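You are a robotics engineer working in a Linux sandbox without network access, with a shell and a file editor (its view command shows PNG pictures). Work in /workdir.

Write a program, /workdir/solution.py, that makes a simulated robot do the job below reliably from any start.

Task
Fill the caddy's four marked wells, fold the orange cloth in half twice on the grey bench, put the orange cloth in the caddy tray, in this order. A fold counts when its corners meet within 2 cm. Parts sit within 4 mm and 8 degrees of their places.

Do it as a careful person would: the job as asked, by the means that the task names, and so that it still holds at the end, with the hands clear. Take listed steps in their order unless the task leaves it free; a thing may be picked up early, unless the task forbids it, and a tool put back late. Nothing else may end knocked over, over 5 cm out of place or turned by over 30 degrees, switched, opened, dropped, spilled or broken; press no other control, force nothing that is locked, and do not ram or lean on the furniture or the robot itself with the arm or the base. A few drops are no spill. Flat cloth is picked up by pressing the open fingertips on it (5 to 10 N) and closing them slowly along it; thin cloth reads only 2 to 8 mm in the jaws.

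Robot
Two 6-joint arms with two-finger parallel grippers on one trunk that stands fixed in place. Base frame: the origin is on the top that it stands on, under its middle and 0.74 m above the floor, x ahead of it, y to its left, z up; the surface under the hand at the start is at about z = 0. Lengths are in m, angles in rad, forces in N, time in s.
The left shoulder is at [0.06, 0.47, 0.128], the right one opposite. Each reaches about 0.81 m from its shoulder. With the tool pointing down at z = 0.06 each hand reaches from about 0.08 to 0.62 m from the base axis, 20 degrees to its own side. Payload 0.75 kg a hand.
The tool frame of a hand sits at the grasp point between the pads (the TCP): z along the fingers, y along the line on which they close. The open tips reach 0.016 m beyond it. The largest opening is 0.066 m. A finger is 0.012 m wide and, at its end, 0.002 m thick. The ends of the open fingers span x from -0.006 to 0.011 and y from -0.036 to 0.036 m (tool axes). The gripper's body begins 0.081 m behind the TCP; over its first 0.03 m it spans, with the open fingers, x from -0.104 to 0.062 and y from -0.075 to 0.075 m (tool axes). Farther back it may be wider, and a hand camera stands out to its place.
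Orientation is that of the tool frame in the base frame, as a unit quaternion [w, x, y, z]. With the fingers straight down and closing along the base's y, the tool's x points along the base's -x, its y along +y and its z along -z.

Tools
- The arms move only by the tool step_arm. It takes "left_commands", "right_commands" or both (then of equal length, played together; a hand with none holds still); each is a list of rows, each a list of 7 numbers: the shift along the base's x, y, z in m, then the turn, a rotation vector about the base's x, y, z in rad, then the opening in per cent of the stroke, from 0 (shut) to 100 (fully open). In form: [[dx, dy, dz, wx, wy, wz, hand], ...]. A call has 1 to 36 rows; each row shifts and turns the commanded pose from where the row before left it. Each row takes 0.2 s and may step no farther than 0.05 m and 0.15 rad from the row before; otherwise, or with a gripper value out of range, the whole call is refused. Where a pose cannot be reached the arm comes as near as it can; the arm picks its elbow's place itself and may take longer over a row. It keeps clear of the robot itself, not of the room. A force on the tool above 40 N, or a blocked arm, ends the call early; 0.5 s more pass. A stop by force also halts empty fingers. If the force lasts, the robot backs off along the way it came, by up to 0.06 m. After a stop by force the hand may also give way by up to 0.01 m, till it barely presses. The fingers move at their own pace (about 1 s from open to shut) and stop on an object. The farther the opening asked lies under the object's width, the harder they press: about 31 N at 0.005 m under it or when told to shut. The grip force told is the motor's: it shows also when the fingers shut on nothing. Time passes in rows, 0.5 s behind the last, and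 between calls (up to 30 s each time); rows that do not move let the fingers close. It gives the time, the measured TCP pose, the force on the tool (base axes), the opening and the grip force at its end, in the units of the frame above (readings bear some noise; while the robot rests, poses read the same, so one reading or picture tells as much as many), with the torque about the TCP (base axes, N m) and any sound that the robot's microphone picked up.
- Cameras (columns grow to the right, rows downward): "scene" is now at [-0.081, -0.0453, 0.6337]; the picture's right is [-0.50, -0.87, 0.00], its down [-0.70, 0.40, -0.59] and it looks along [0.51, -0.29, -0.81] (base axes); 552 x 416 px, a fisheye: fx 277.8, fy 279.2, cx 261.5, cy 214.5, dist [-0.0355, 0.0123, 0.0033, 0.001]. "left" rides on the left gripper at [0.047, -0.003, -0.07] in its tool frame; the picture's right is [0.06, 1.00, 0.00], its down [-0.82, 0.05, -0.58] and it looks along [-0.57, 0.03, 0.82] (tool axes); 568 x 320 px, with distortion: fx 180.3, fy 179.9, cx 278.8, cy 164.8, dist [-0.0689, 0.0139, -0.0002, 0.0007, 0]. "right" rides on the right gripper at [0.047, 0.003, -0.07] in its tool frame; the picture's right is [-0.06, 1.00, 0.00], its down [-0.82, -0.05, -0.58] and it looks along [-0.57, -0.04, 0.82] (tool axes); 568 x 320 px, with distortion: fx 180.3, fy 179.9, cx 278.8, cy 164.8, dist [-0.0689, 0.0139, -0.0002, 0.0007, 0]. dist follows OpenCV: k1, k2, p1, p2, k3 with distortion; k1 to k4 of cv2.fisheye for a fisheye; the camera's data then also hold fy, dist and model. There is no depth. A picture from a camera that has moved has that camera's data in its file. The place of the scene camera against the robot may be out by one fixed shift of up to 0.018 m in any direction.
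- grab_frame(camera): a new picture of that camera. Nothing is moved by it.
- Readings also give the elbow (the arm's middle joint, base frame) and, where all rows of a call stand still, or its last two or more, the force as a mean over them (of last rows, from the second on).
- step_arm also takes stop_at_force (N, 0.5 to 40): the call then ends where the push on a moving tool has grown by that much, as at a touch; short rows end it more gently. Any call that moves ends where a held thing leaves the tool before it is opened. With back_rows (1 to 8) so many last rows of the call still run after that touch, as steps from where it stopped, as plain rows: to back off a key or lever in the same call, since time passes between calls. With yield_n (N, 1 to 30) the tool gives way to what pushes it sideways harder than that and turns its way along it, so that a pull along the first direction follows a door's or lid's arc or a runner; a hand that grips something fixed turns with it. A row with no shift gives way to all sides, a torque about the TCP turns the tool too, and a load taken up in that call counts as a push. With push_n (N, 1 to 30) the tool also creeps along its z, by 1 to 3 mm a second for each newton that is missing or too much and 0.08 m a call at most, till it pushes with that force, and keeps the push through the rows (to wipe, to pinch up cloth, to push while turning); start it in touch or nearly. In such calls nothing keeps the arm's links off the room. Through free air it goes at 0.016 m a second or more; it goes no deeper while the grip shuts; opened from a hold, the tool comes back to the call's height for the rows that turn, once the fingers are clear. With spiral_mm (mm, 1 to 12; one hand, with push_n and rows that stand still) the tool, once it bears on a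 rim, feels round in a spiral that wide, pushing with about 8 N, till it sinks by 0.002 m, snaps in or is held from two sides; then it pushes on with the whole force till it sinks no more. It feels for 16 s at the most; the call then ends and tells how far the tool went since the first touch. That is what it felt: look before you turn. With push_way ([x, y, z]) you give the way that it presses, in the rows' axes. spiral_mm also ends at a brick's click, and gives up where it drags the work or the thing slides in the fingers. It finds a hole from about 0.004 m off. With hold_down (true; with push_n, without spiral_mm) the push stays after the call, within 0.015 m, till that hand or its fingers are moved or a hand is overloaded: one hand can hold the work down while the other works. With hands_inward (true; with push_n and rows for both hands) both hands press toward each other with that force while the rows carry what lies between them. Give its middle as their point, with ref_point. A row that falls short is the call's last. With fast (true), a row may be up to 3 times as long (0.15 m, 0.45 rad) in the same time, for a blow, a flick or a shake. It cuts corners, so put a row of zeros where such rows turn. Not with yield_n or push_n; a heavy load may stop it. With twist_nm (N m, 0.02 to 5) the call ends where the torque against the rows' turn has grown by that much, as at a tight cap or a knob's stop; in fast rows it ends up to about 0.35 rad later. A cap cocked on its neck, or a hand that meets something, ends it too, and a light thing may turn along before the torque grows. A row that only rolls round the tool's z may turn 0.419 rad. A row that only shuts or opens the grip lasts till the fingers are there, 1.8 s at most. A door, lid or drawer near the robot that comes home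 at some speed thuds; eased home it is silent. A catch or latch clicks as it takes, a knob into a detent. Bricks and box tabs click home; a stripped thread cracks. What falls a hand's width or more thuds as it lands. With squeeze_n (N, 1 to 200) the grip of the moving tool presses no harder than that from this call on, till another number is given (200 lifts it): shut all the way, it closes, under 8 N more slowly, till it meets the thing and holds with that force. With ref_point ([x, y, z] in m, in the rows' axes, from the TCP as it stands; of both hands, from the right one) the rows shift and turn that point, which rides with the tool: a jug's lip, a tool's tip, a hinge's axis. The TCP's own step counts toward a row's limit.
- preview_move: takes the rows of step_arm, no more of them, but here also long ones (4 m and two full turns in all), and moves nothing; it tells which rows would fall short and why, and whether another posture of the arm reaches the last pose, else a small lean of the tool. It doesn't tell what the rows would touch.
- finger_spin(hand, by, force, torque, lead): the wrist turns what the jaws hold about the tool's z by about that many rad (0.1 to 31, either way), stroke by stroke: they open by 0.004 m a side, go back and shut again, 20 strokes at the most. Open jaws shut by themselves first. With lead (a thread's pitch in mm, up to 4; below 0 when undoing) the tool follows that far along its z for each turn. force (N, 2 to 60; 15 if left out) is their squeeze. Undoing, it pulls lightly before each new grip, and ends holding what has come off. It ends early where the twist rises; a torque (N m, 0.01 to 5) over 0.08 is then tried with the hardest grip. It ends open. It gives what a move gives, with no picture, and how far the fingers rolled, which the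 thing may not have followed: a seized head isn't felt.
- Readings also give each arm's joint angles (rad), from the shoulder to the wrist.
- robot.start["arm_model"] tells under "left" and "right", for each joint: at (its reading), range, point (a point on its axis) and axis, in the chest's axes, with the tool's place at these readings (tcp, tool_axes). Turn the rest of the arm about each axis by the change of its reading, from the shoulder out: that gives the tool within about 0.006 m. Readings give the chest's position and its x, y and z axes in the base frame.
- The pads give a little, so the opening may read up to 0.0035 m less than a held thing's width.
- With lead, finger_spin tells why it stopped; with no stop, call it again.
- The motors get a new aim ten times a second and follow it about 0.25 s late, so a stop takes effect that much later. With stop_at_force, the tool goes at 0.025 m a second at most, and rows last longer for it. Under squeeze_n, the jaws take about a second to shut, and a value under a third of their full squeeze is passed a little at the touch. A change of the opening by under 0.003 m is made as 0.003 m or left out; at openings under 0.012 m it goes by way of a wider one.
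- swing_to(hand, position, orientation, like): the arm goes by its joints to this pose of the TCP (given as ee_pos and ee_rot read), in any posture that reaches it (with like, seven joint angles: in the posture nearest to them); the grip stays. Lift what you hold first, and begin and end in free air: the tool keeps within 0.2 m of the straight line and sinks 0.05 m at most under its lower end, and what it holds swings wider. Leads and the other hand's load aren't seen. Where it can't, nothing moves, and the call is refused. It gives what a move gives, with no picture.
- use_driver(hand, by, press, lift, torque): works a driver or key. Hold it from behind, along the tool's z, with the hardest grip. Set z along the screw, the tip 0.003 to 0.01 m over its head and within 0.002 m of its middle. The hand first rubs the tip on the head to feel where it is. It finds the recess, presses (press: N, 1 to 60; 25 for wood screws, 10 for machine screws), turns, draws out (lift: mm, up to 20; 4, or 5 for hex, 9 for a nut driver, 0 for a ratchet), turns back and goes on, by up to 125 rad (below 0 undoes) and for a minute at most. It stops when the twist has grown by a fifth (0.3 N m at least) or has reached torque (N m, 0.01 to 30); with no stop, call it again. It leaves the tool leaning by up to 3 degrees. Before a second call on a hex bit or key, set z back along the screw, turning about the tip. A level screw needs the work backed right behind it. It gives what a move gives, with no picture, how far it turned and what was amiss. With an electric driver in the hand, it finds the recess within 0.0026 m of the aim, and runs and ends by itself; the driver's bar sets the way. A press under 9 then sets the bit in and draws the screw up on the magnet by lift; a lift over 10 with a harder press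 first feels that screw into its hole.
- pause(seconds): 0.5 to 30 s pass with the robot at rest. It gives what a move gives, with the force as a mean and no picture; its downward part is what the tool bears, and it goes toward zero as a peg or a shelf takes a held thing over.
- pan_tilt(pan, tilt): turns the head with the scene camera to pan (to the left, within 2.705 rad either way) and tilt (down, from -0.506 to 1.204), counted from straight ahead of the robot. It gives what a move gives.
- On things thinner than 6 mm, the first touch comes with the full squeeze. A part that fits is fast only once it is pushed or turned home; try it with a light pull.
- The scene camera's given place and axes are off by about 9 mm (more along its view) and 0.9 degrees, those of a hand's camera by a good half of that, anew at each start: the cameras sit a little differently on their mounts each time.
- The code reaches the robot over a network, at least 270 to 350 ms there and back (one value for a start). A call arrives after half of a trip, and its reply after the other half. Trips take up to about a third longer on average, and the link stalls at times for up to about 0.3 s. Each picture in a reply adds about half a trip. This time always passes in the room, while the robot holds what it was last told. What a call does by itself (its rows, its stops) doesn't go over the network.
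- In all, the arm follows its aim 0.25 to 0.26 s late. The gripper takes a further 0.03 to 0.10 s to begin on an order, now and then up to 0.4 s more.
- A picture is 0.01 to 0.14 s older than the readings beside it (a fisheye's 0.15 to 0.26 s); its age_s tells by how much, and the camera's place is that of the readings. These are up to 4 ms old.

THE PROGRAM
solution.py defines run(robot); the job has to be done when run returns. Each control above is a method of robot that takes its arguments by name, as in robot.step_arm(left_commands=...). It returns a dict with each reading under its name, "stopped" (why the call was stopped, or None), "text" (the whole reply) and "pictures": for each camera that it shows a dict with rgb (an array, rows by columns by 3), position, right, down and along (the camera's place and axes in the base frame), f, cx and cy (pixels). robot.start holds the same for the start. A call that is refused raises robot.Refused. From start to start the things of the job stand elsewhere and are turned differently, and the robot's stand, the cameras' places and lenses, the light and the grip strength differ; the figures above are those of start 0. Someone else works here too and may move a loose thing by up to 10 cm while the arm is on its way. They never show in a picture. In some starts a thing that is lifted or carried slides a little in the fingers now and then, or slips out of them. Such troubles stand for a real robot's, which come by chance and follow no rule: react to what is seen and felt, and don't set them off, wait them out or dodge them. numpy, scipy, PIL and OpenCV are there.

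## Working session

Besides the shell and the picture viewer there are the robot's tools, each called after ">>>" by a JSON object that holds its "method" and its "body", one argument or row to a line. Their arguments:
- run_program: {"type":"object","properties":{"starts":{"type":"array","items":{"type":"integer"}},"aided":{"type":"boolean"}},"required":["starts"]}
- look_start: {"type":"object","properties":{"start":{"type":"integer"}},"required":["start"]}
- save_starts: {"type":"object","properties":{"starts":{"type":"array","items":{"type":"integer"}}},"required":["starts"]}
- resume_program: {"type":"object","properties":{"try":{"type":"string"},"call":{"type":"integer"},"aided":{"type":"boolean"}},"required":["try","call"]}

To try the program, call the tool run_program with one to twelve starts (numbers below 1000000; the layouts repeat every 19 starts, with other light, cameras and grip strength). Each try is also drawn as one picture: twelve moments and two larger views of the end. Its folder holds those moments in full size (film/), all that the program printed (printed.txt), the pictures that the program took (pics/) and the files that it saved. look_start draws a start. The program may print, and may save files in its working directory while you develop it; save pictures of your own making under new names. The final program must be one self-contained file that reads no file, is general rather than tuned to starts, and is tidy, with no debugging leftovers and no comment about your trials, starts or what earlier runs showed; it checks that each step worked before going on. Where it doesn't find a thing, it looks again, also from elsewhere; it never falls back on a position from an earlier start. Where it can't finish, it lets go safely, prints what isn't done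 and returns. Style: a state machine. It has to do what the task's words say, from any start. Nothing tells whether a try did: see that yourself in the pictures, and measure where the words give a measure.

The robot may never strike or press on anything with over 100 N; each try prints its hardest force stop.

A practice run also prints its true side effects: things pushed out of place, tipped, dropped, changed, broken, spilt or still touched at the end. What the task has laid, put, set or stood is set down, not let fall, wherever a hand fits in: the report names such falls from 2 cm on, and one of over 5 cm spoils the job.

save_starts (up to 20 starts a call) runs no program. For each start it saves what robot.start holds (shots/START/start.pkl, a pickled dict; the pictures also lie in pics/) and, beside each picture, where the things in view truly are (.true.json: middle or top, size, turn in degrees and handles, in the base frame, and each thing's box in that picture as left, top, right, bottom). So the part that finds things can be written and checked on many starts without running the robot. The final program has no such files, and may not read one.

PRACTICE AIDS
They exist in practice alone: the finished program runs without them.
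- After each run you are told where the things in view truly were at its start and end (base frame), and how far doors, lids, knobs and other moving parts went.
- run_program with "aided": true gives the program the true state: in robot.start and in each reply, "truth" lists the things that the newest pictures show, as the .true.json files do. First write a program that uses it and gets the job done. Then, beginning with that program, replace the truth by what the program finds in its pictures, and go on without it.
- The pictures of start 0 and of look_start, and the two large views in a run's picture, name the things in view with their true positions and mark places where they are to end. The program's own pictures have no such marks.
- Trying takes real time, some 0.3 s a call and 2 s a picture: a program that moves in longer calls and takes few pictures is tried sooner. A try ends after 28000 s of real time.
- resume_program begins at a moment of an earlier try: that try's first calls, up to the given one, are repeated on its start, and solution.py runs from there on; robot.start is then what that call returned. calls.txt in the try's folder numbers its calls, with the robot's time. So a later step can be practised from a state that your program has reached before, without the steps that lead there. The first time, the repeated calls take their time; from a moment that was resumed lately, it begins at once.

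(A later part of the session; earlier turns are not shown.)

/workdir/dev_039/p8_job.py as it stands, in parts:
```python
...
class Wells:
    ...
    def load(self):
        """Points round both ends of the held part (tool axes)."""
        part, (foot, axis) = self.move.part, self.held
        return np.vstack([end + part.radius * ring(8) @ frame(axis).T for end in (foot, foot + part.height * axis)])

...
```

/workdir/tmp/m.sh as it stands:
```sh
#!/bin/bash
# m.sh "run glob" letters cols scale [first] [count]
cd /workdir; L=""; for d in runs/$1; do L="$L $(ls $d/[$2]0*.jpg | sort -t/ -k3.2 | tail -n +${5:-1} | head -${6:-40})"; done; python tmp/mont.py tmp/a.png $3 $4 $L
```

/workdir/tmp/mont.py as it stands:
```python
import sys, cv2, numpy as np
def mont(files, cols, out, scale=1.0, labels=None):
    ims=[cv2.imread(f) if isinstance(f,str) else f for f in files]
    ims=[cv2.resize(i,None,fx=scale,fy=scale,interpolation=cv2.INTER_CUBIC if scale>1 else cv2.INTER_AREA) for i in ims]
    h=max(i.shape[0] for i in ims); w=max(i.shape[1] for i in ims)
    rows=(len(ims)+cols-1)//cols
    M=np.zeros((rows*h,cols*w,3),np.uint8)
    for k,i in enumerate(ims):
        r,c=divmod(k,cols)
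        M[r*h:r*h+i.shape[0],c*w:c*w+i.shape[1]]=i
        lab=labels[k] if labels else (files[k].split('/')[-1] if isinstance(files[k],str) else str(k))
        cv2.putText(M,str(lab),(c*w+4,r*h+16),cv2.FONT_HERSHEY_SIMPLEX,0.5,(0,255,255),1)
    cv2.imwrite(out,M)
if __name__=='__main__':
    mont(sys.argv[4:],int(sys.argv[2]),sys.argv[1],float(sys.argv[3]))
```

View /workdir/tmp/a.png

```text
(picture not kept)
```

```bash
cd /workdir; for s in 0 1 2 3 5 6 8; do echo "-- $s"; grep -E " T (before|FOLD|down|opened|END|flip|over|swept|out)" runs/039_start$s/log.txt | tail -9 | cut -c1-130; done; sed -n '/def fold_strip/,/def course/p;/def flip/,/def course/p' dev_039/p9_fold.py | head -90
```

```text
-- 0
#406 T down 0.48 0.045 [ 282 -108    4] [ 318 -111   45] [325 145  24] [297 159   6] meet [36, 54]
#407 T opened 0.48 0.043 [ 282 -108    3] [ 311 -109   43] [331 144  24] [297 159   6] meet [41, 49]
#411 T FOLD1 0.49 0.024 [ 244 -108    2] [ 255 -116    5] [248 149  20] [260 158   2] meet [13, 23]
#429 T before 0.49 0.023 [234  63   3] [224  53   4] [490  64  20] [503  49   1] meet [14, 27]
#443 T down 0.22 0.034 [458  50  22] [456  40  21] [486  66  13] [501  44   1] meet [10, 29, 33, 40, 48, 49]
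#444 T opened 0.22 0.035 [463  51  26] [452  41  22] [486  67  10] [501  44   1] meet [15, 28, 32, 44, 46, 53]
#448 T FOLD2 0.28 0.025 [494  63  21] [529  56  15] [487  68   7] [503  51   1] meet [16, 24, 25, 29, 36, 44]
#462 T before 0.28 0.025 [285  -8  17] [292  26  16] [282 -18   6] [298   0   1] meet [15, 22, 24, 30, 34, 46]
#476 T END 0.26 0.031 [ 305 -286   19] [ 309 -255   20] [ 310 -314   11] [ 321 -264    5] meet [21, 29, 30, 31, 51, 59]
-- 1
#196 T FOLD1 0.46 0.028 [290 228   4] [315 230   3] [281 -39   3] [274 -44   1] meet [8, 25]
#214 T before 0.47 0.028 [498 123   4] [500  98   4] [229 106   3] [223 113   2] meet [9, 25]
#224 T down 0.43 0.038 [487 120   5] [489  96   4] [253 111  19] [217  96   3] meet [24, 42]
#237 T before 0.46 0.029 [487 120   5] [489  96   4] [236 111   1] [217 103   4] meet [20, 24]
#248 T down 0.21 0.054 [502 128   2] [499 120   4] [470 118  36] [459 116  18] meet [8, 21, 42, 43, 47, 47]
#249 T opened 0.21 0.057 [502 128   1] [499 120   3] [464 119  45] [455 118  22] meet [8, 24, 47, 52, 54, 58]
#253 T FOLD2 0.27 0.028 [513 131   1] [510 128   3] [555 144  16] [547 129   5] meet [4, 20, 34, 37, 46, 49]
#267 T before 0.27 0.027 [248  67   1] [251  64   3] [239 108  16] [252 100   3] meet [4, 20, 33, 36, 44, 47]
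#281 T END 0.25 0.042 [ 243 -179    5] [ 247 -186    7] [ 237 -146   24] [ 246 -161    8] meet [8, 18, 23, 25, 38, 44]
-- 2
#164 T before 0.54 0.042 [389 -30   2] [363  81   2] [342 128  30] [131  58   1] meet [58]
#183 T down 0.5 0.03 [313 -68   9] [297 -79   1] [278 193   6] [308 186  13] meet [21, 31]
#187 T FOLD1 0.51 0.019 [297 -80   4] [287 -80   1] [280 194   5] [290 182   3] meet [10, 15]
#205 T before 0.51 0.019 [234 101   4] [234 112   1] [510 128   4] [499 117   3] meet [11, 15]
#216 T down 0.24 0.042 [513 104  31] [476 119  31] [508 135   5] [498 124   3] meet [15, 35, 37, 39, 40, 44]
#217 T opened 0.25 0.04 [518 111  19] [476 123  30] [508 135   5] [498 124   4] meet [14, 28, 29, 34, 42, 45]
#221 T FOLD2 0.25 0.035 [518 117  14] [481 125  29] [508 135   5] [499 124   3] meet [14, 22, 23, 31, 37, 40]
#235 T before 0.26 0.035 [280  82  15] [273  43  27] [263  74   4] [274  64   3] meet [14, 21, 22, 31, 39, 41]
#250 T END 0.24 0.048 [ 282 -176   18] [ 269 -208   28] [ 267 -169    7] [ 265 -182    8] meet [13, 19, 20, 33, 35, 44]
-- 3
#216 T before 1.0 0.006 [304 285   1] [137  67   5] [ 355 -103    1] [520 116   1] meet []
#228 T down 0.51 0.037 [278 258   1] [306 232  37] [325  -1   8] [302 -15   1] meet [27, 52]
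#232 T FOLD1 0.51 0.015 [278 258   1] [280 251   8] [315  -8   3] [302 -15   1] meet [10, 14]
#250 T before 0.51 0.016 [492 141   1] [485 138   7] [222 119   3] [217 132   1] meet [9, 14]
#263 T down 0.26 0.033 [492 152   1] [488 149   3] [453 138  26] [446 138  14] meet [5, 13, 43, 44, 48, 49]
#264 T opened 0.26 0.031 [491 150   1] [486 147   3] [447 142  28] [445 144  20] meet [6, 8, 44, 46, 50, 52]
#268 T FOLD2 0.26 0.022 [510 160   1] [506 157   3] [506 158  19] [489 156  22] meet [5, 16, 17, 18, 25, 29]
#282 T before 0.26 0.023 [382  87   1] [385  83   3] [385  84  18] [388  65  23] meet [5, 15, 17, 19, 27, 31]
#296 T END 0.26 0.037 [ 446 -163    5] [ 450 -170    7] [ 455 -176   24] [ 462 -197   29] meet [8, 18, 22, 24, 36, 44]
-- 5
#223 T before 0.81 0.029 [149 -57   3] [388 -59  14] [458 114   1] [201 213   3] meet []
#235 T down 0.48 0.037 [290 -20  10] [274 -31   1] [266 242   7] [295 228  37] meet [21, 44]
#239 T FOLD1 0.49 0.016 [276 -25   4] [269 -32   1] [267 242   7] [270 235   7] meet [7, 10]
#257 T before 0.51 0.015 [219 130   5] [214 136   1] [489 143   7] [484 139   7] meet [6, 8]
#268 T down 0.25 0.045 [460 131  44] [461 125  23] [495 152   7] [491 147   6] meet [6, 21, 40, 46, 51, 55]
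#269 T opened 0.25 0.045 [467 131  45] [456 127  27] [495 152   7] [492 147   6] meet [5, 21, 46, 49, 50, 51]
#273 T FOLD2 0.27 0.023 [524 153   4] [510 143  18] [504 161   6] [502 156   6] meet [5, 19, 21, 22, 22, 22]
#287 T before 0.27 0.023 [391 115   4] [397  99  18] [377  98   6] [382  94   6] meet [6, 19, 22, 22, 22, 23]
#301 T END 0.25 0.039 [ 359 -158   12] [ 368 -185   23] [ 352 -154   10] [ 354 -172    8] meet [8, 15, 18, 24, 30, 37]
-- 6
#169 T before 0.7 0.029 [339  24   1] [534  33   1] [576  92  23] [429 281   1] meet []
#181 T down 0.49 0.034 [323   0  17] [292  -9   1] [289 264   3] [325 245  20] meet [36, 44]
#185 T FOLD1 0.49 0.016 [304  -6   8] [292 -10   1] [289 264   2] [296 256   3] meet [10, 14]
#212 T before 0.51 0.015 [192 135   8] [191 145   1] [466 164   2] [459 155   3] meet [11, 12]
#223 T down 0.25 0.05 [438 134  46] [436 136  23] [468 155   2] [461 147   3] meet [10, 23, 33, 42, 50, 57]
#224 T opened 0.25 0.05 [446 129  50] [437 137  27] [469 155   2] [461 147   3] meet [11, 25, 35, 44, 52, 59]
#228 T FOLD2 0.27 0.026 [487 149  13] [458 147  17] [469 163   1] [465 155   3] meet [9, 17, 24, 25, 25, 29]
#242 T before 0.27 0.023 [247 119  12] [241  90  16] [230 105   1] [236  99   3] meet [8, 16, 23, 24, 24, 29]
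#257 T END 0.25 0.04 [ 258 -169   12] [ 255 -194   18] [ 246 -172    6] [ 250 -187    7] meet [13, 13, 15, 20, 25, 26]
-- 8
#199 T before 0.7 0.034 [120  63   1] [257 -22   2] [455 -44   1] [337 205   1] meet []
#213 T down 0.48 0.032 [308 -17  16] [288 -27   1] [275 243   5] [305 238  16] meet [26, 32]
#217 T FOLD1 0.49 0.017 [295 -22   3] [288 -27   1] [275 243   5] [289 240   3] meet [8, 14]
#235 T before 0.49 0.016 [230 109   3] [224 115   1] [497 128   6] [495 114   3] meet [8, 14]
#246 T down 0.24 0.046 [463 118  36] [461 114  19] [499 126   4] [496 111   3] meet [15, 17, 38, 42, 47, 48]
#247 T opened 0.24 0.049 [456 118  41] [456 112  18] [499 126   4] [496 112   3] meet [14, 23, 42, 47, 55, 57]
#251 T FOLD2 0.26 0.033 [532 119  22] [506 110  30] [516 128   4] [514 114   2] meet [14, 25, 27, 28, 29, 33]
#265 T before 0.27 0.033 [350 112  18] [368  83  30] [350  96   4] [363  91   2] meet [14, 21, 29, 29, 34, 36]
#279 T END 0.26 0.033 [ 311 -141   22] [ 331 -172   33] [ 312 -150    8] [ 326 -155    6] meet [15, 16, 26, 32, 38, 38]
    def flip_strip(self):
        """Takes the near end of the strip over toward its far end."""
        end = self.lead.edge
        plans, left, right = self.pinch_edge()
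        shift = np.mean([plans[hand].corner.tip - self.plans[hand].corner.tip for hand in HANDS], 0)
        whole_way = end.middle + shift - (SIDE - self.unroll[1]) * end.out - (left + right) / 2
        self.hold = Hold((left + right) / 2, unit(whole_way), np.linalg.norm(left - right), 1)
        self.way_back = self.unflip_strip
        self.check_hold(HANDS)
        self.check_bare("left", plans["left"])
        self.carry_edge(FLIP * [np.linalg.norm(whole_way), 1], 0.02)
        T("short")  #D
        self.check_hold(HANDS)
        self.see_targets(self.hold.along)
        return self.close_fold

    def unflip_strip(self):
        """Takes the strip's end back to where it lay."""
        come = (self.arms.point("left", TIP) - self.hold.origin) @ self.hold.along
        self.carry_edge([station for station in FLIP[::-1] * [0.21, 1] if station[0] < max(come, 0.04)], 0.02)
        self.lay_edge(-0.003, -1)
        return self.survey_cloth

    def close_fold(self):
        """Lays the held corners on those of the lower half. Of the strip's, the open ones count most."""
        across = unit(self.targets["left"].tip - self.targets["right"].tip)
        left = self.targets["left"].tip - self.insets["left"] * across
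        right = self.targets["right"].tip + self.insets["right"] * across
        most = self.hold.span + 0.003 if self.creases else SIDE - sum(self.insets.values()) - 0.003
        span = np.clip(np.linalg.norm(left - right), self.hold.span - 0.003, most)
        middle = left - span / 2 * across if self.creases else (left + right) / 2
        self.hold, sense = Hold(middle, np.cross(across, UP), span, self.hold.side), 1 if self.creases else -1
        log("  targets", [c.tip for c in self.targets.values()], span)  #D
        self.lay_edge(-sense * self.unroll[len(self.creases)], sense)
        self.creases.append(-sense * self.hold.along)
        T("FOLD%d" % len(self.creases))  #D
        return self.survey_cloth

    # ------------------------------------------------------------ moving the folded cloth

    def course(self):
```

```bash
cd /workdir; cat dev/x_iron.py; sed -n '/def lay_edge/,/^    # ---/p' dev_039/p9_fold.py; grep -n -E "FLIP|unroll" dev_039/p9_fold.py | head; ls runs | tr '\n' ' '; for r in 040 041 042 043; do echo "-- $r"; grep -E " T " runs/${r}_start7/log.txt | grep -v survey | cut -c1-140 | head -24; done
```

```text
class X(Job):
    def begin(self):
        self.park(); self.arms.head(0.0, 1.0); self.arms.look("scene")
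        c, t = np.array(truth("teal caddy")["centre"]), np.array(truth("caddy tray")["top"])
        self.caddy = Caddy(level(c), turn((bearing(c - t) - np.pi / 2) * UP)); self.seated = set(PARTS)
        self.creases = V.get("creases", []); self.tries["cloth"] = V.get("cloth", 7); self.tries["setback"] = 8
        return self.survey_cloth

    def peek(self, tag):
        arms = self.arms
        arms.shift({"left": 0.04 * UP}, 0.02); T(tag)
        axes = tool_axes(np.pi * -0.5, 0.0)
        arms.move({"left": [(self.spot + 0.075 * LEFT + 0.03 * UP - axes @ TIP, axes)]}, 0.03, 1.0)
        snap(arms.look("left"), "w")

    def judge_square(self):
        arms, hand = self.arms, "left"
        c = np.array(truth()["own_corners"]); self.spot = tip = level(c[c[:, 2].argmin()])
        axes = tool_axes(-np.pi / 2)
        arms.opening[hand] = STROKE
        self.reach_for({hand: (tip + 0.075 * LEFT + 0.03 * UP - axes @ TIP, axes)}, STROKE)
        self.peek("start")
        for name, back, stroke in V["steps"]:
            at = tip - back * AHEAD - 0.016 * LEFT
            arms.opening[hand] = 0.004
            arms.move({hand: [(at + 0.05 * UP - axes @ TIP, axes), (at + 0.03 * UP - axes @ TIP, axes), (at + 0.012 * UP - axes @ TIP, axes)]}, 0.02, 1.0, rest=3)
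            arms.settle({hand: at + 0.012 * UP}, TIP, np.array([0.002, 0.002, 0.006]))
            arms.touch([hand], V.get("force", 5)); T("touch " + name)
            if stroke:
                arms.press({hand: np.linspace(0.012, STROKE, 10)}, V.get("force", 5), shifts={hand: np.tile(0.0031 * AHEAD, (10, 1))}); T("stroked " + name)
            else:
                arms.press({hand: [0.004] * 15}, 8)
            self.peek("after " + name)
        return None
def run(robot):
    x = X(Spy(robot)); x.run(x.begin)
    def lay_edge(self, distance, sense):
        """Lowers the held edge there and lets it unroll from the fingers, along the track or against it."""
        arms, forward, height = self.arms, sense * self.hold.along, self.low + 0.007 * len(self.creases)
        self.carry_edge([(distance - sense * 0.008, 0.04), (distance, height)], 0.01, trust=1.0)
        arms.settle({hand: arms.aim[hand][0] for hand in HANDS}, np.zeros(3), np.array([0.002, 0.002, 0.004]))
        T("down"); log("  tips", [arms.point(h, TIP) for h in HANDS], [arms.gap(h) for h in HANDS])  #D
        self.way_back = None
        log("CURLED", sense == self.hold.side)  #D
        if sense == self.hold.side:
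            arms.grip({hand: 0.016 for hand in HANDS})
            T("opened")  #D
            arms.shift({hand: 0.045 * forward - 0.004 * UP for hand in HANDS}, 0.01)
        else:
            arms.work_jaws({hand: np.linspace(0.01, 0.06, 6) for hand in HANDS},
                           {hand: np.tile(0.005 * forward, (6, 1)) for hand in HANDS})
        T("wiped")  #D
        arms.shift({hand: 0.06 * UP for hand in HANDS}, 0.03)
        for h in HANDS: snap(arms.look(h), "w")  #D

    low, bite, unroll = 0.014, BITE, (0.03, 0.034)

    # ------------------------------------------------------------ deciding what the cloth needs
12:FLIP = np.array([(0.15, 0.056), (0.31, 0.088), (0.52, 0.1), (0.76, 0.088), (0.89, 0.06), (0.94, 0.04)])
179:        """Lowers the held edge there and lets it unroll from the fingers, along the track or against it."""
197:    low, bite, unroll = 0.014, BITE, (0.03, 0.034)
228:        log("FLIPCOST", flip_cost(end.middle, along, obstacles), end.middle, along)  #D
318:        whole_way = end.middle + shift - (SIDE - self.unroll[1]) * end.out - (left + right) / 2
323:        self.carry_edge(FLIP * [np.linalg.norm(whole_way), 1], 0.02)
332:        self.carry_edge([station for station in FLIP[::-1] * [0.21, 1] if station[0] < max(come, 0.04)], 0.02)
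346:        self.lay_edge(-sense * self.unroll[len(self.creases)], sense)
002_start1 003_start0 004_start3 005_start3 006_start3 007_start1 007_start15 007_start18 007_start9 008_start20 008_start22 008_start29 008_start30 008_start34 009_start0 009_start1 009_start15 009_start8 010_start1 010_start10 010_start11 010_start12 010_start15 010_start17 010_start3 010_start7 011_start11 011_start12 011_start13 011_start16 011_start17 011_start2 011_start3 011_start4 012_start12 012_start14 012_start16 012_start17 012_start2 012_start3 012_start4 012_start9 013_start2 014_start2 015_start0 015_start1 015_start10 015_start13 015_start15 015_start2 015_start3 015_start5 016_start0 016_start10 016_start2 016_start5 017_start2 018_start13 019_start0 019_start1 019_start10 019_start11 019_start12 019_start16 019_start17 019_start2 019_start4 019_start5 019_start6 019_start9 020_start0 021_start0 021_start1 021_start10 021_start11 021_start12 021_start16 021_start18 021_start2 021_start4 021_start5 021_start6 021_start9 022_start5 023_start5 024_start5 025_start5 026_start5 027_start5 028_start5 029_start5 030_start5 031_start0 031_start12 031_start13 031_start14 031_start15 031_start17 031_start18 031_start3 031_start4 031_start7 031_start8 031_start9 032_start7 033_start7 034_start7 035_start7 036_start7 037_start7 038_start7 039_start0 039_start1 039_start12 039_start14 039_start15 039_start17 039_start2 039_start3 039_start4 039_start5 039_start6 039_start8 040_start7 041_start7 042_start7 043_start7 044_start7 045_start7 046_start7 047_start7 048_start7 049_start7 050_start7 051_start7 052_start7 053_start7 054_start7 055_start7 056_start7 -- 040
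#15 T before 0.49 0.018 [252 206   3] [251 205   1] [526 214   6] [520 213  11] meet [2, 7]
#20 T pinched 0.42 0.036 [261 177   3] [258 177   1] [518 201   5] [506 196   9] meet [3, 13]
#22 T up 0.41 0.061 [259 178   3] [257 178   1] [514 192   5] [502 188   8] meet [2, 13]
#23 T hang 0.12 0.195 [293 180  43] [300 159  25] [339 163  30] [353 162  46] meet [21, 28, 39, 50, 57, 62]
#25 T half 0.19 0.119 [316 190   1] [322 157   1] [345 172   1] [370 176   6] meet [25, 27, 33, 34, 51, 56]
#27 T down 0.27 0.054 [358 187   1] [362 152   1] [361 158   1] [383 167   2] meet [6, 23, 25, 29, 32, 35]
#28 T opened 0.28 0.052 [353 187   1] [360 152   1] [359 158   1] [382 167   1] meet [6, 24, 26, 29, 35, 35]
#29 T FOLD2 0.28 0.049 [354 187   1] [360 152   1] [359 158   1] [382 167   1] meet [6, 24, 26, 29, 34, 35]
-- 041
#22 T before 0.5 0.017 [178 168   3] [178 168   1] [454 183   5] [449 182  10] meet [2, 7]
#28 T peeled 0.42 0.042 [225 171  36] [226 164  27] [455 189   5] [449 188  10] meet [7, 11]
#30 T short 0.25 0.058 [402 177  50] [403 170  42] [455 189   5] [449 188   9] meet [7, 10, 59, 63, 66]
#34 T down 0.24 0.038 [421 181  32] [422 173  23] [455 189   4] [450 189  11] meet [8, 12, 34, 36, 41, 44]
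#35 T opened 0.23 0.052 [422 168  52] [418 172  27] [455 189   4] [450 189  11] meet [8, 25, 39, 46, 53, 61]
#36 T wiped 0.27 0.023 [471 181  23] [467 177  17] [458 188   1] [456 190   9] meet [8, 8, 18, 21, 22, 26]
#39 T FOLD2 0.27 0.021 [482 186   6] [464 178  16] [458 188   1] [456 191   6] meet [6, 18, 19, 22, 24, 26]
#44 T start 0.27 0.021 [482 186   6] [464 178  16] [458 188   1] [456 191   6] meet [6, 18, 19, 22, 24, 26]
#49 T touch press 0.27 0.021 [482 183   9] [464 176  12] [459 187   0] [457 190   1] meet [3, 17, 19, 19, 25, 27]
#51 T after press 0.27 0.022 [479 189   5] [460 182  15] [454 191   1] [452 194   3] meet [4, 17, 18, 22, 25, 27]
#57 T touch end 0.27 0.021 [480 188   6] [461 181  16] [455 190   2] [453 193   4] meet [4, 17, 18, 22, 25, 27]
#58 T stroked end 0.27 0.018 [489 184   4] [472 178  11] [463 187   1] [461 191   2] meet [4, 16, 19, 19, 26, 28]
#59 T after end 0.27 0.021 [487 188   4] [468 182  15] [462 190   1] [460 193   2] meet [3, 17, 18, 22, 25, 27]
#66 T touch spine 0.27 0.019 [483 191   4] [465 184  15] [455 193   1] [455 196   3] meet [3, 19, 19, 22, 28, 28]
#67 T stroked spine 0.27 0.018 [538 161   5] [519 158  15] [511 169   1] [512 172   3] meet [3, 19, 19, 21, 28, 28]
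#68 T after spine 0.28 0.019 [539 161   5] [520 158  15] [512 169   1] [513 172   3] meet [3, 19, 19, 21, 28, 28]
#74 T touch end 0.28 0.019 [538 161   4] [519 158  15] [511 170   1] [513 172   3] meet [3, 19, 20, 22, 27, 28]
#75 T stroked end 0.27 0.018 [561 145   4] [543 144  15] [535 158   1] [537 160   3] meet [3, 20, 21, 21, 28, 29]
#76 T after end 0.28 0.019 [561 150   5] [542 149  15] [534 162   1] [536 164   3] meet [3, 20, 20, 21, 28, 29]
-- 042
#22 T before 0.5 0.017 [177 167   3] [177 167   1] [453 183   5] [448 182  10] meet [2, 7]
#28 T peeled 0.43 0.044 [225 171  40] [225 163  28] [458 183   5] [452 183  10] meet [7, 14]
#30 T hang 0.07 0.307 [195 163 304] [195 155 292] [203 167  40] [205 166  45] meet [5, 14]
#32 T trail 0.06 0.286 [193 165 282] [193 157 270] [197 162  18] [200 161  23] meet [5, 14]
#33 T trail 0.07 0.268 [247 167 255] [247 158 244] [238 145   2] [251 143   1] meet [13, 14]
#34 T trail 0.15 0.232 [337 164 226] [336 155 214] [254 147   1] [272 149   2] meet [15, 18]
#35 T trail 0.32 0.14 [436 165 136] [435 156 124] [262 147   6] [275 152   4] meet [14, 15]
#36 T trail 0.35 0.129 [469 164 123] [469 155 111] [281 150   5] [293 155   3] meet [13, 15]
#39 T short 0.28 0.069 [362 164  66] [362 156  54] [279 148   6] [291 153   3] meet [13, 14]
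#44 T down 0.24 0.039 [299 139  34] [301 130  22] [278 149   6] [290 155   3] meet [13, 15, 33, 33, 36, 36]
#45 T wiped 0.25 0.026 [275 137  20] [284 131   5] [278 149   1] [290 156   1] meet [13, 18, 19, 22, 26, 30]
#48 T FOLD2 0.25 0.026 [276 137  20] [284 131   5] [278 149   1] [290 156   1] meet [13, 18, 19, 22, 26, 30]
-- 043
#13 T before 0.49 0.018 [252 206   3] [251 205   1] [526 214   6] [520 213  11] meet [2, 7]
#19 T peeled 0.39 0.046 [312 214  33] [314 207  27] [520 219   5] [514 218  10] meet [7, 9]
#20 T hang 0.08 0.311 [193 211 298] [195 204 291] [189 216  40] [194 221  56] meet [10, 17]
#21 T short 0.28 0.074 [360 210  62] [362 203  55] [284 182   3] [304 195   3] meet [10, 23]
#25 T down 0.26 0.042 [341 197  30] [344 189  23] [283 182   4] [303 196   3] meet [11, 24, 46, 46, 64, 65]
#26 T wiped 0.27 0.028 [308 196  16] [310 190   7] [283 182   1] [303 197   1] meet [11, 11, 15, 25, 28, 32]
#29 T FOLD2 0.27 0.027 [308 196  16] [310 190   7] [283 182   1] [303 197   1] meet [11, 11, 15, 25, 28, 32]
```

```bash
cd /workdir; cat dev/x_scoop.py; for r in 049 050 051 052; do echo "-- $r"; ls runs/${r}_start7/*.jpg | wc -l; grep -E " T |STOP|SETB" runs/${r}_start7/log.txt | grep -v survey | cut -c1-160 | head -14; done; tmp/m.sh 052_start7 wv 3 1 >/dev/null
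```

```text
def side_axes(along, beta, roll=0.0):
    b = bearing(along)
    return tool_axes(b + roll, beta, b - np.pi / 2)

def under(axes, gap):
    return TIP + [0, -np.sign(axes[2, 1]) * (gap / 2 + 0.001), 0]

class X(Job):
    def begin(self):
        self.park(); self.arms.head(0.0, 1.0); self.arms.look("scene")
        c, t = np.array(truth("teal caddy")["centre"]), np.array(truth("caddy tray")["top"])
        self.caddy = Caddy(level(c), turn((bearing(c - t) - np.pi / 2) * UP)); self.seated = set(PARTS)
        self.creases = V.get("creases", []); self.tries["cloth"] = V.get("cloth", 7); self.tries["setback"] = 9
        return self.survey_cloth

    def pics(self, *names):
        for h in names: snap(self.arms.look(h), "w")

    def scoop(self):
        arms = self.arms
        sides = self.outline.sides()
        end = min(sides, key=lambda side: side.out[0])
        along = unit(sides[[side is end for side in sides].index(True) - 2].middle - end.middle)
        left = np.cross(UP, along)
        poses = abreast(end.middle, along, 0.085)
        plans = self.sight({hand: Pinch(0.0, corner, poses[hand][1]) for hand, corner in zip(HANDS, (end.left, end.right))})
        T("before")
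        corner, spine = plans["left"].corner.tip, plans["right"].corner.tip
        width = (corner - spine) @ left
        wide, narrow, gap = V["wide"], V["narrow"], V["gap"]
        axes = side_axes(along, V["beta"])
        apex = corner + (V["outer"] + wide - narrow / 2 + V.get("off", 0.0)) * along
        arms.opening.update(left=gap, right=wide)
        raxes = plans["right"].axes
        toe = TIP + [np.clip(-0.025 * raxes[2, 0], -0.005, 0.005), 0, 0]
        spot = corner + (V["outer"] + wide / 2) * along - V["from_edge"] * left - raxes @ toe
        start = apex + 0.012 * left - axes @ under(axes, gap)
        arms.move({"left": [(start + 0.05 * UP + 0.02 * left, axes), (start + 0.008 * UP, axes)],
                   "right": [(spot + 0.03 * UP, raxes), (spot + 0.007 * UP, raxes)]}, 0.02, 1.0)
        arms.settle({"left": start + 0.008 * UP, "right": spot + 0.007 * UP}, np.zeros(3), np.array([0.003, 0.003, 0.006]))
        arms.touch(HANDS, 6)
        log("  tips", arms.point("left", under(axes, gap)), arms.point("right", toe), arms.reply["left_joint angles"] if "left_joint angles" in arms.reply else list(arms.reply))
        self.pics("left")
        ramp = np.linspace(wide, narrow, 5)[1:]
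        arms.press({"right": ramp}, 7, shifts={"right": np.tile((wide - narrow) / 8 * along, (4, 1))})
        T("arched"); self.pics("left", "right")
        goal = apex - V["depth"] * left
        arms.shift({"left": level(goal - arms.point("left", under(axes, gap)))}, 0.008, push_n=3, push_way=[0, 0, -1])
        log("  tips", arms.point("left", under(axes, gap)), goal)
        T("under"); self.pics("left", "right")
        arms.aim["left"] = (arms.pose["left"][0], arms.aim["left"][1])
        down = axes[:, 1] * -np.sign(axes[2, 1])
        try:
            arms.work_jaws({"left": np.linspace(gap, 0, 7)[1:]}, {"left": np.tile((gap / 2 * down + V["rise"] * UP) / 6, (6, 1))})
        except Setback as e:
            arms.grip({"left": 0.0})
        log("  tips", arms.point("left", TIP), arms.gap("left"), arms.squeeze("left"))
        T("gripped"); self.pics("left", "right")
        arms.press({"right": np.linspace(narrow, wide - 0.006, 4)[1:]}, 5, shifts={"right": np.tile(-(wide - narrow - 0.006) / 6 * along, (3, 1))})
        T("reopened")
        arms.shift({"right": 0.04 * UP}, 0.02)
        T("right off"); self.pics("left", "right")
        plan = plans["right"]
        arms.opening["right"] = JAWS
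        arms.move({"right": [(pinch_at(plan)[0] + 0.025 * UP, plan.axes)]}, 0.025, 1.0)
        plan = plan._replace(corner=self.see_corner("right", plan.corner, 0.03))
        self.pinch({"right": pinch_at(plan)}, {"right": JAWS / 2 * sweep_of(plan)})
        T("pinched"); self.pics("left", "right")
        return along, left

    def judge_strip(self):
        arms = self.arms
        along, left = self.scoop()
        tips = {hand: arms.point(hand, TIP) for hand in HANDS}
        rel = tips["left"] - tips["right"]
        span, ahead = rel @ left, rel @ along
        log("PINCH", span, ahead, [(arms.gap(h), arms.squeeze(h)) for h in HANDS])
        def go(stations, origin, along, step=0.02, **k):
            left, paths = np.cross(UP, along), {hand: [] for hand in HANDS}
            for d, h, beta, roll in stations:
                p, axes = origin + d * along + h * UP, side_axes(along, beta, roll)
                paths["left"].append((p + span / 2 * left + ahead * (np.cos(roll) * along - np.sin(roll) * UP) - axes @ TIP, axes))
                axes = tool_axes(bearing(left), V.get("rlean", 0.45))
                paths["right"].append((p - span / 2 * left - axes @ TIP, axes))
            arms.move(paths, step, **k)
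        b = V["beta"]
        go([(0.02, 0.04, b, 0.3)], level(tips["right"]) + span / 2 * left, along); T("peeled"); self.pics("left", "right")
        o = self.lane * LEFT
        B = V.get("hbeta", 1.2)
        go([(0.33, 0.18, B, 1.2)], o, AHEAD, 0.025)
        go([(x, z, B, 1.5) for x, z in HANG], o, AHEAD, 0.035, rest=6); T("hang"); self.pics("scene")
        go([(x, z, B, 1.6) for x, z in TRAIL], o, AHEAD); T("trailed"); self.pics("scene")
        go([(x, z, be, r) for (x, z), be, r in zip(RETURN, (B, 1.0, b), (1.4, 0.9, 0.5))], o, AHEAD); T("short"); self.pics("left", "right", "scene")
        c = np.array(truth()["own_corners"]); tip = arms.point("left", TIP)
        low = c[np.argsort(c[:, 2])[:2]].mean(0)
        log("  targets", low, tip)
        reach = V["reach"]
        o = level(low) - (V["depth"] + span / 2) * LEFT + (reach - ahead) * AHEAD
        go([(-0.008, 0.04, b, 0.3), (0.0, 0.02, b, 0.0)], o, AHEAD, 0.01, trust=1.0)
        arms.settle({hand: arms.aim[hand][0] for hand in HANDS}, np.zeros(3), np.array([0.002, 0.002, 0.004]))
        T("down"); log("  tips", [arms.point(h, TIP) for h in HANDS]); self.pics("left", "right")
        arms.work_jaws({"right": np.linspace(0.01, 0.06, 6)}, {"right": np.tile(-0.005 * AHEAD, (6, 1))})
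        T("opened right")
        axes = arms.pose["left"][1]; up = axes[:, 1] * np.sign(axes[2, 1])
        arms.work_jaws({"left": np.linspace(0.01, 0.03, 3)}, {"left": np.tile(0.004 * up, (3, 1))})
        T("opened left")
        arms.shift({"left": 0.04 * LEFT}, 0.01); T("out")
        arms.shift({h: 0.06 * UP for h in HANDS}, 0.03); T("FOLD2")
        self.pics("left", "right")
        return None
def run(robot):
    x = X(Spy(robot)); x.run(x.begin)
-- 049
15
#13 T before 0.49 0.018 [252 206   3] [251 205   1] [526 214   6] [520 213  11] meet [2, 7]
#18 T pinched 0.42 0.026 [314 202   3] [304 201   1] [527 213   5] [521 213  10] meet [7, 10]
#21 T peeled 0.4 0.045 [334 208  24] [312 193   6] [540 216   5] [534 215  10] meet [7, 32]
#24 T hang 0.09 0.283 [194 194 262] [175 187 243] [202 214  41] [204 231  65] meet [27, 29]
#25 T touchdown 0.14 0.211 [330 193 183] [306 182 169] [257 169   1] [292 201   1] meet [29, 47]
#26 T trailed 0.33 0.112 [449 193  90] [429 184  72] [269 169   1] [304 207   3] meet [28, 51]
#27 T short 0.29 0.072 [371 191  50] [351 183  33] [269 169   1] [303 207   3] meet [27, 51, 61]
#33 T down 0.26 0.037 [328 175  16] [307 162   4] [268 168   1] [302 208   3] meet [27, 39, 43, 46, 52, 62]
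#35 T opened 0.28 0.03 [306 177   4] [292 161   4] [261 169   1] [298 207   2] meet [21, 31, 32, 45, 46, 53]
#36 T FOLD2 0.28 0.03 [306 177   4] [292 161   4] [261 169   1] [298 207   3] meet [21, 31, 32, 45, 46, 53]
-- 050
12
#11 T before 0.49 0.018 [252 206   3] [251 205   1] [526 214   6] [520 213  11] meet [2, 7]
#15 T pinched 0.47 0.02 [250 201   6] [251 201   3] [525 211   6] [519 210  11] meet [3, 7]
#17 T peeled 0.45 0.038 [262 186  22] [265 182   1] [535 218   5] [529 217  10] meet [7, 21]
#18 T hang 0.39 0.116 [288 157  97] [283 116  68] [507 218   5] [502 216  10] meet [7, 50]
#21 T hang 0.24 0.216 [309 140 197] [313 104 176] [461 177   6] [459 173  11] meet [6, 41]
#24 T hang 0.1 0.32 [248 134 305] [259  90 284] [306 165  43] [316 163  45] meet [10, 49]
#27 T tilted 0.1 0.32 [244 134 301] [262  91 277] [311 172  44] [321 169  46] meet [10, 52]
-- 051
5
#13 T before 0.49 0.018 [252 206   3] [251 205   1] [526 214   6] [520 213  11] meet [2, 7]
#15 SETBACK the arm fell short of its aim
-- 052
8
#13 T before 0.49 0.018 [252 206   3] [251 205   1] [526 214   6] [520 213  11] meet [2, 7]
#19 T arched 0.48 0.019 [252 204   1] [255 205   1] [524 213   6] [518 212  10] meet [3, 7]
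#22 STOP stopped in row 4 (left hand): the force on the tool passed its limit at 40 N (the readings are from after the stop); the commanded pose is now the meas
#22 SETBACK stopped in row 4 (left hand): the force on the tool passed its limit at 40 N (the readings are from after the stop); the commanded pose is now the m
```

View /workdir/tmp/a.png

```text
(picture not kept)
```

```bash
cd /workdir; sed -n 1,125p dev/p1_base.py; cat tmp/jv.py; python - <<'E'
import pickle
s=pickle.load(open(sorted(__import__('glob').glob('/workdir/shots/*/start.pkl'))[0],'rb'))
for j in s['arm_model']['left']['joints'] if 'joints' in s['arm_model']['left'] else [s['arm_model']['left']]: print(j)
E
```

```text
"""Fill the caddy's wells, fold the cloth twice and lay it in the caddy's tray."""
from collections import Counter, namedtuple
from itertools import combinations, permutations, product

import cv2
import numpy as np
from scipy.ndimage import gaussian_filter1d, maximum_filter1d
from scipy.spatial.transform import Rotation

# ---------------------------------------------------------------- geometry

UP = np.array([0.0, 0.0, 1.0])
HANDS = ("left", "right")
SHOULDER = {"left": np.array([0.06, 0.47, 0.128]), "right": np.array([0.06, -0.47, 0.128])}
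UPPER_ARM, FOREARM, WRIST_TO_TCP = 0.3059, 0.3, 0.2
SLACK = np.array([0.015, 0.045, 0.03, 0.012, 0.018, 0.016])     # more than friction lets each joint trail by
STROKE = 0.066
TIP = np.array([0.003, 0.0, 0.016])         # middle of the fingertips, tool axes
WALL_X, TALL = 0.72, 0.5
POLE = np.array([[0.0, 0.0, 0.045, TALL]])  # the head's pole as an obstacle: x, y, radius, top


def first(pair):
    return pair[0]


def unit(v):
    return v / (np.linalg.norm(v, axis=-1, keepdims=True) + 1e-12)


def wrap(angle):
    return (angle + np.pi) % (2 * np.pi) - np.pi


def level(v, z=0.0):
    """The same place on the bench, at height z."""
    return np.array([v[0], v[1], z])


def way(angle):
    return np.array([np.cos(angle), np.sin(angle), 0.0])


def bearing(v):
    return np.arctan2(v[1], v[0])


def turn(rotvec):
    return Rotation.from_rotvec(rotvec).as_matrix()


def turn_between(start, end):
    return Rotation.from_matrix(end @ start.T).as_rotvec()


def tool_axes(yaw, lean=0.0, toward=None):
    """Fingers down, the camera facing along yaw, then the fingers leant toward a bearing."""
    toward = yaw if toward is None else toward
    return turn(lean * way(toward - np.pi / 2)) @ turn(yaw * UP) @ np.diag([-1.0, 1.0, -1.0])


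def lean_of(axes):
    return np.arccos(min(-axes[2, 2], 1.0))


def other_hand(hand):
    return HANDS[1 - HANDS.index(hand)]


def outward(hand, point):
    return bearing(point - SHOULDER[hand])


def reachable(hand, point, axes, span=0.585):
    """Whether the arm holds this pose elbow-up, clear of its joint limits and of a straight wrist."""
    wrist = point - WRIST_TO_TCP * axes[:, 2] - SHOULDER[hand]
    reach = np.linalg.norm(wrist)
    past_pole = np.clip(-SHOULDER[hand][:2] @ wrist[:2] / (wrist[:2] @ wrist[:2]), 0, 1) * wrist + SHOULDER[hand]
    if not 0.17 < reach < span or np.linalg.norm(past_pole[:2]) < 0.11:
        return False
    slope = np.arctan2(np.hypot(wrist[0], wrist[1]), wrist[2])
    fore = slope + np.arccos((FOREARM ** 2 + reach ** 2 - UPPER_ARM ** 2) / (2 * FOREARM * reach))
    m = (turn(bearing(wrist) * UP) @ turn([0, fore, 0])).T @ axes
    roll, pitch, spin = np.arctan2(m[1, 2], m[0, 2]), lean_of(-m), np.arctan2(m[2, 1], -m[2, 0])
    return abs(bearing(wrist)) < 2.2 and abs(roll) < 1.5 and 0.25 < pitch < 2.1 and abs(spin) < 2.85


def within_reach(hand, point, axes, span=0.592):
    """The pose, with the fingers leant outward as far as the arm needs to get to the point."""
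    out = point - SHOULDER[hand]
    for _ in range(30):
        if np.linalg.norm(out - WRIST_TO_TCP * axes[:, 2]) > span:
            axes = turn(0.04 * np.cross(axes[:, 2], unit(out))) @ axes
    return point, axes


# ---------------------------------------------------------------- pictures

# hue range in degrees, least saturation, range of brightness (the bench has 1)
COLOURS = {
    "teal": (178, 201, 0.25, 0.0, 1.2),
    "blue": (203, 222, 0.30, 0.3, 1.6),
    "green": (115, 155, 0.30, 0.25, 1.4),
    "red": (-10, 13, 0.35, 0.3, 1.5),
    "brown": (12, 40, 0.22, 0.15, 0.66),
    "orange": (16, 38, 0.30, 0.15, 2.0),
}


class View:
    """One picture with its camera model; the colours are balanced so that the bench is white."""

    def __init__(self, shot):
        self.origin = np.array(shot["position"], float)
        self.axes = np.array([shot["right"], shot["down"], shot["along"]], float)
        self.focal = np.array([shot["f"], shot["fy"]])
        self.centre = np.array([shot["cx"], shot["cy"]])
        self.dist = np.array(shot["dist"], float)
        self.fisheye = shot["model"] == "fisheye"
        rgb = np.asarray(shot["rgb"], np.float32)
        self.height, self.width = rgb.shape[:2]
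        some = rgb[::3, ::3].reshape(-1, 3)
        top = some.max(1)
        grey = some[(top > 90) & (top < 250) & (some.min(1) > 0.68 * top)]
        self.rgb = rgb / (np.median(grey, 0) if len(grey) > 50 else np.float32(170))
import sys; sys.path.insert(0,'/workdir')
src=open('/workdir/dev/p1_base.py').read(); exec(src)
np.set_printoptions(precision=2, suppress=True)
def joints(hand, point, axes):
    wrist = point - WRIST_TO_TCP * axes[:, 2] - SHOULDER[hand]
    reach = np.linalg.norm(wrist)
    slope = np.arctan2(np.hypot(wrist[0], wrist[1]), wrist[2])
    fore = slope + np.arccos((FOREARM ** 2 + reach ** 2 - UPPER_ARM ** 2) / (2 * FOREARM * reach))
    m = (turn(bearing(wrist) * UP) @ turn([0, fore, 0])).T @ axes
    return np.array([reach, np.arctan2(m[1, 2], m[0, 2]), lean_of(-m), np.arctan2(m[2, 1], -m[2, 0])])
if __name__ == '__main__':
    w,x,y,z=[0.357, 0.895, 0.255, -0.08]
    print(joints('left',np.array([0.2809, 0.222, 0.0623]),Rotation.from_quat([x,y,z,w]).as_matrix()))
    for y in (0.08,0.14,0.2):
      for x,z,b,r in [(0.2,0.02,.82,0),(0.3,0.02,.82,0),(0.33,0.18,1.2,1.2),(0.19,0.3,1.2,1.5),(0.34,0.215,1.2,1.6),(0.47,0.11,1.2,1.6),(0.385,0.09,1.0,0.9),(0.5,0.02,0.82,np.pi),(0.42,0.02,0.82,np.pi),(0.42,0.02,0.82,2.6)]:
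        print(y,x,z,b,round(r,2),joints('left',np.array([x,y,z]),tool_axes(r,b,-np.pi/2)))
{'at': [0.98873, 0.80966, 0.0, 0.34994, 0.0007, 1.99997, 0.9821], 'range': [[-3.05433, 3.05433], [-1.81514, 1.22173], [0.0, 0.0], [0.03491, 3.10669], [-3.05433, 3.05433], [-1.8326, 2.19911], [-3.05433, 3.05433]], 'point': [[0.06, 0.47, -0.048], [0.06, 0.47, 0.0], [0.06, 0.47, 0.0], [0.202, 0.2542, 0.1638], [0.3028, 0.1011, 0.2438], [0.3532, 0.0245, 0.2837], [0.3521, 0.0261, 0.179]], 'axis': [[0.0, 0.0, -1.0], [0.8354, 0.5497, 0.0], [0.0, 0.0, 0.0], [0.8354, 0.5497, 0.0], [-0.5039, 0.7657, -0.3997], [0.8355, 0.5495, -0.0006], [0.0105, -0.0148, 0.9998]], 'slides': [False, False, False, False, False, False, False], 'tcp': [0.3511, 0.0275, 0.084], 'tool_axes': [[-0.9999, 0.006, 0.0098], [0.0062, 0.9999, 0.0147], [-0.0097, 0.0147, -0.9998]]}
```

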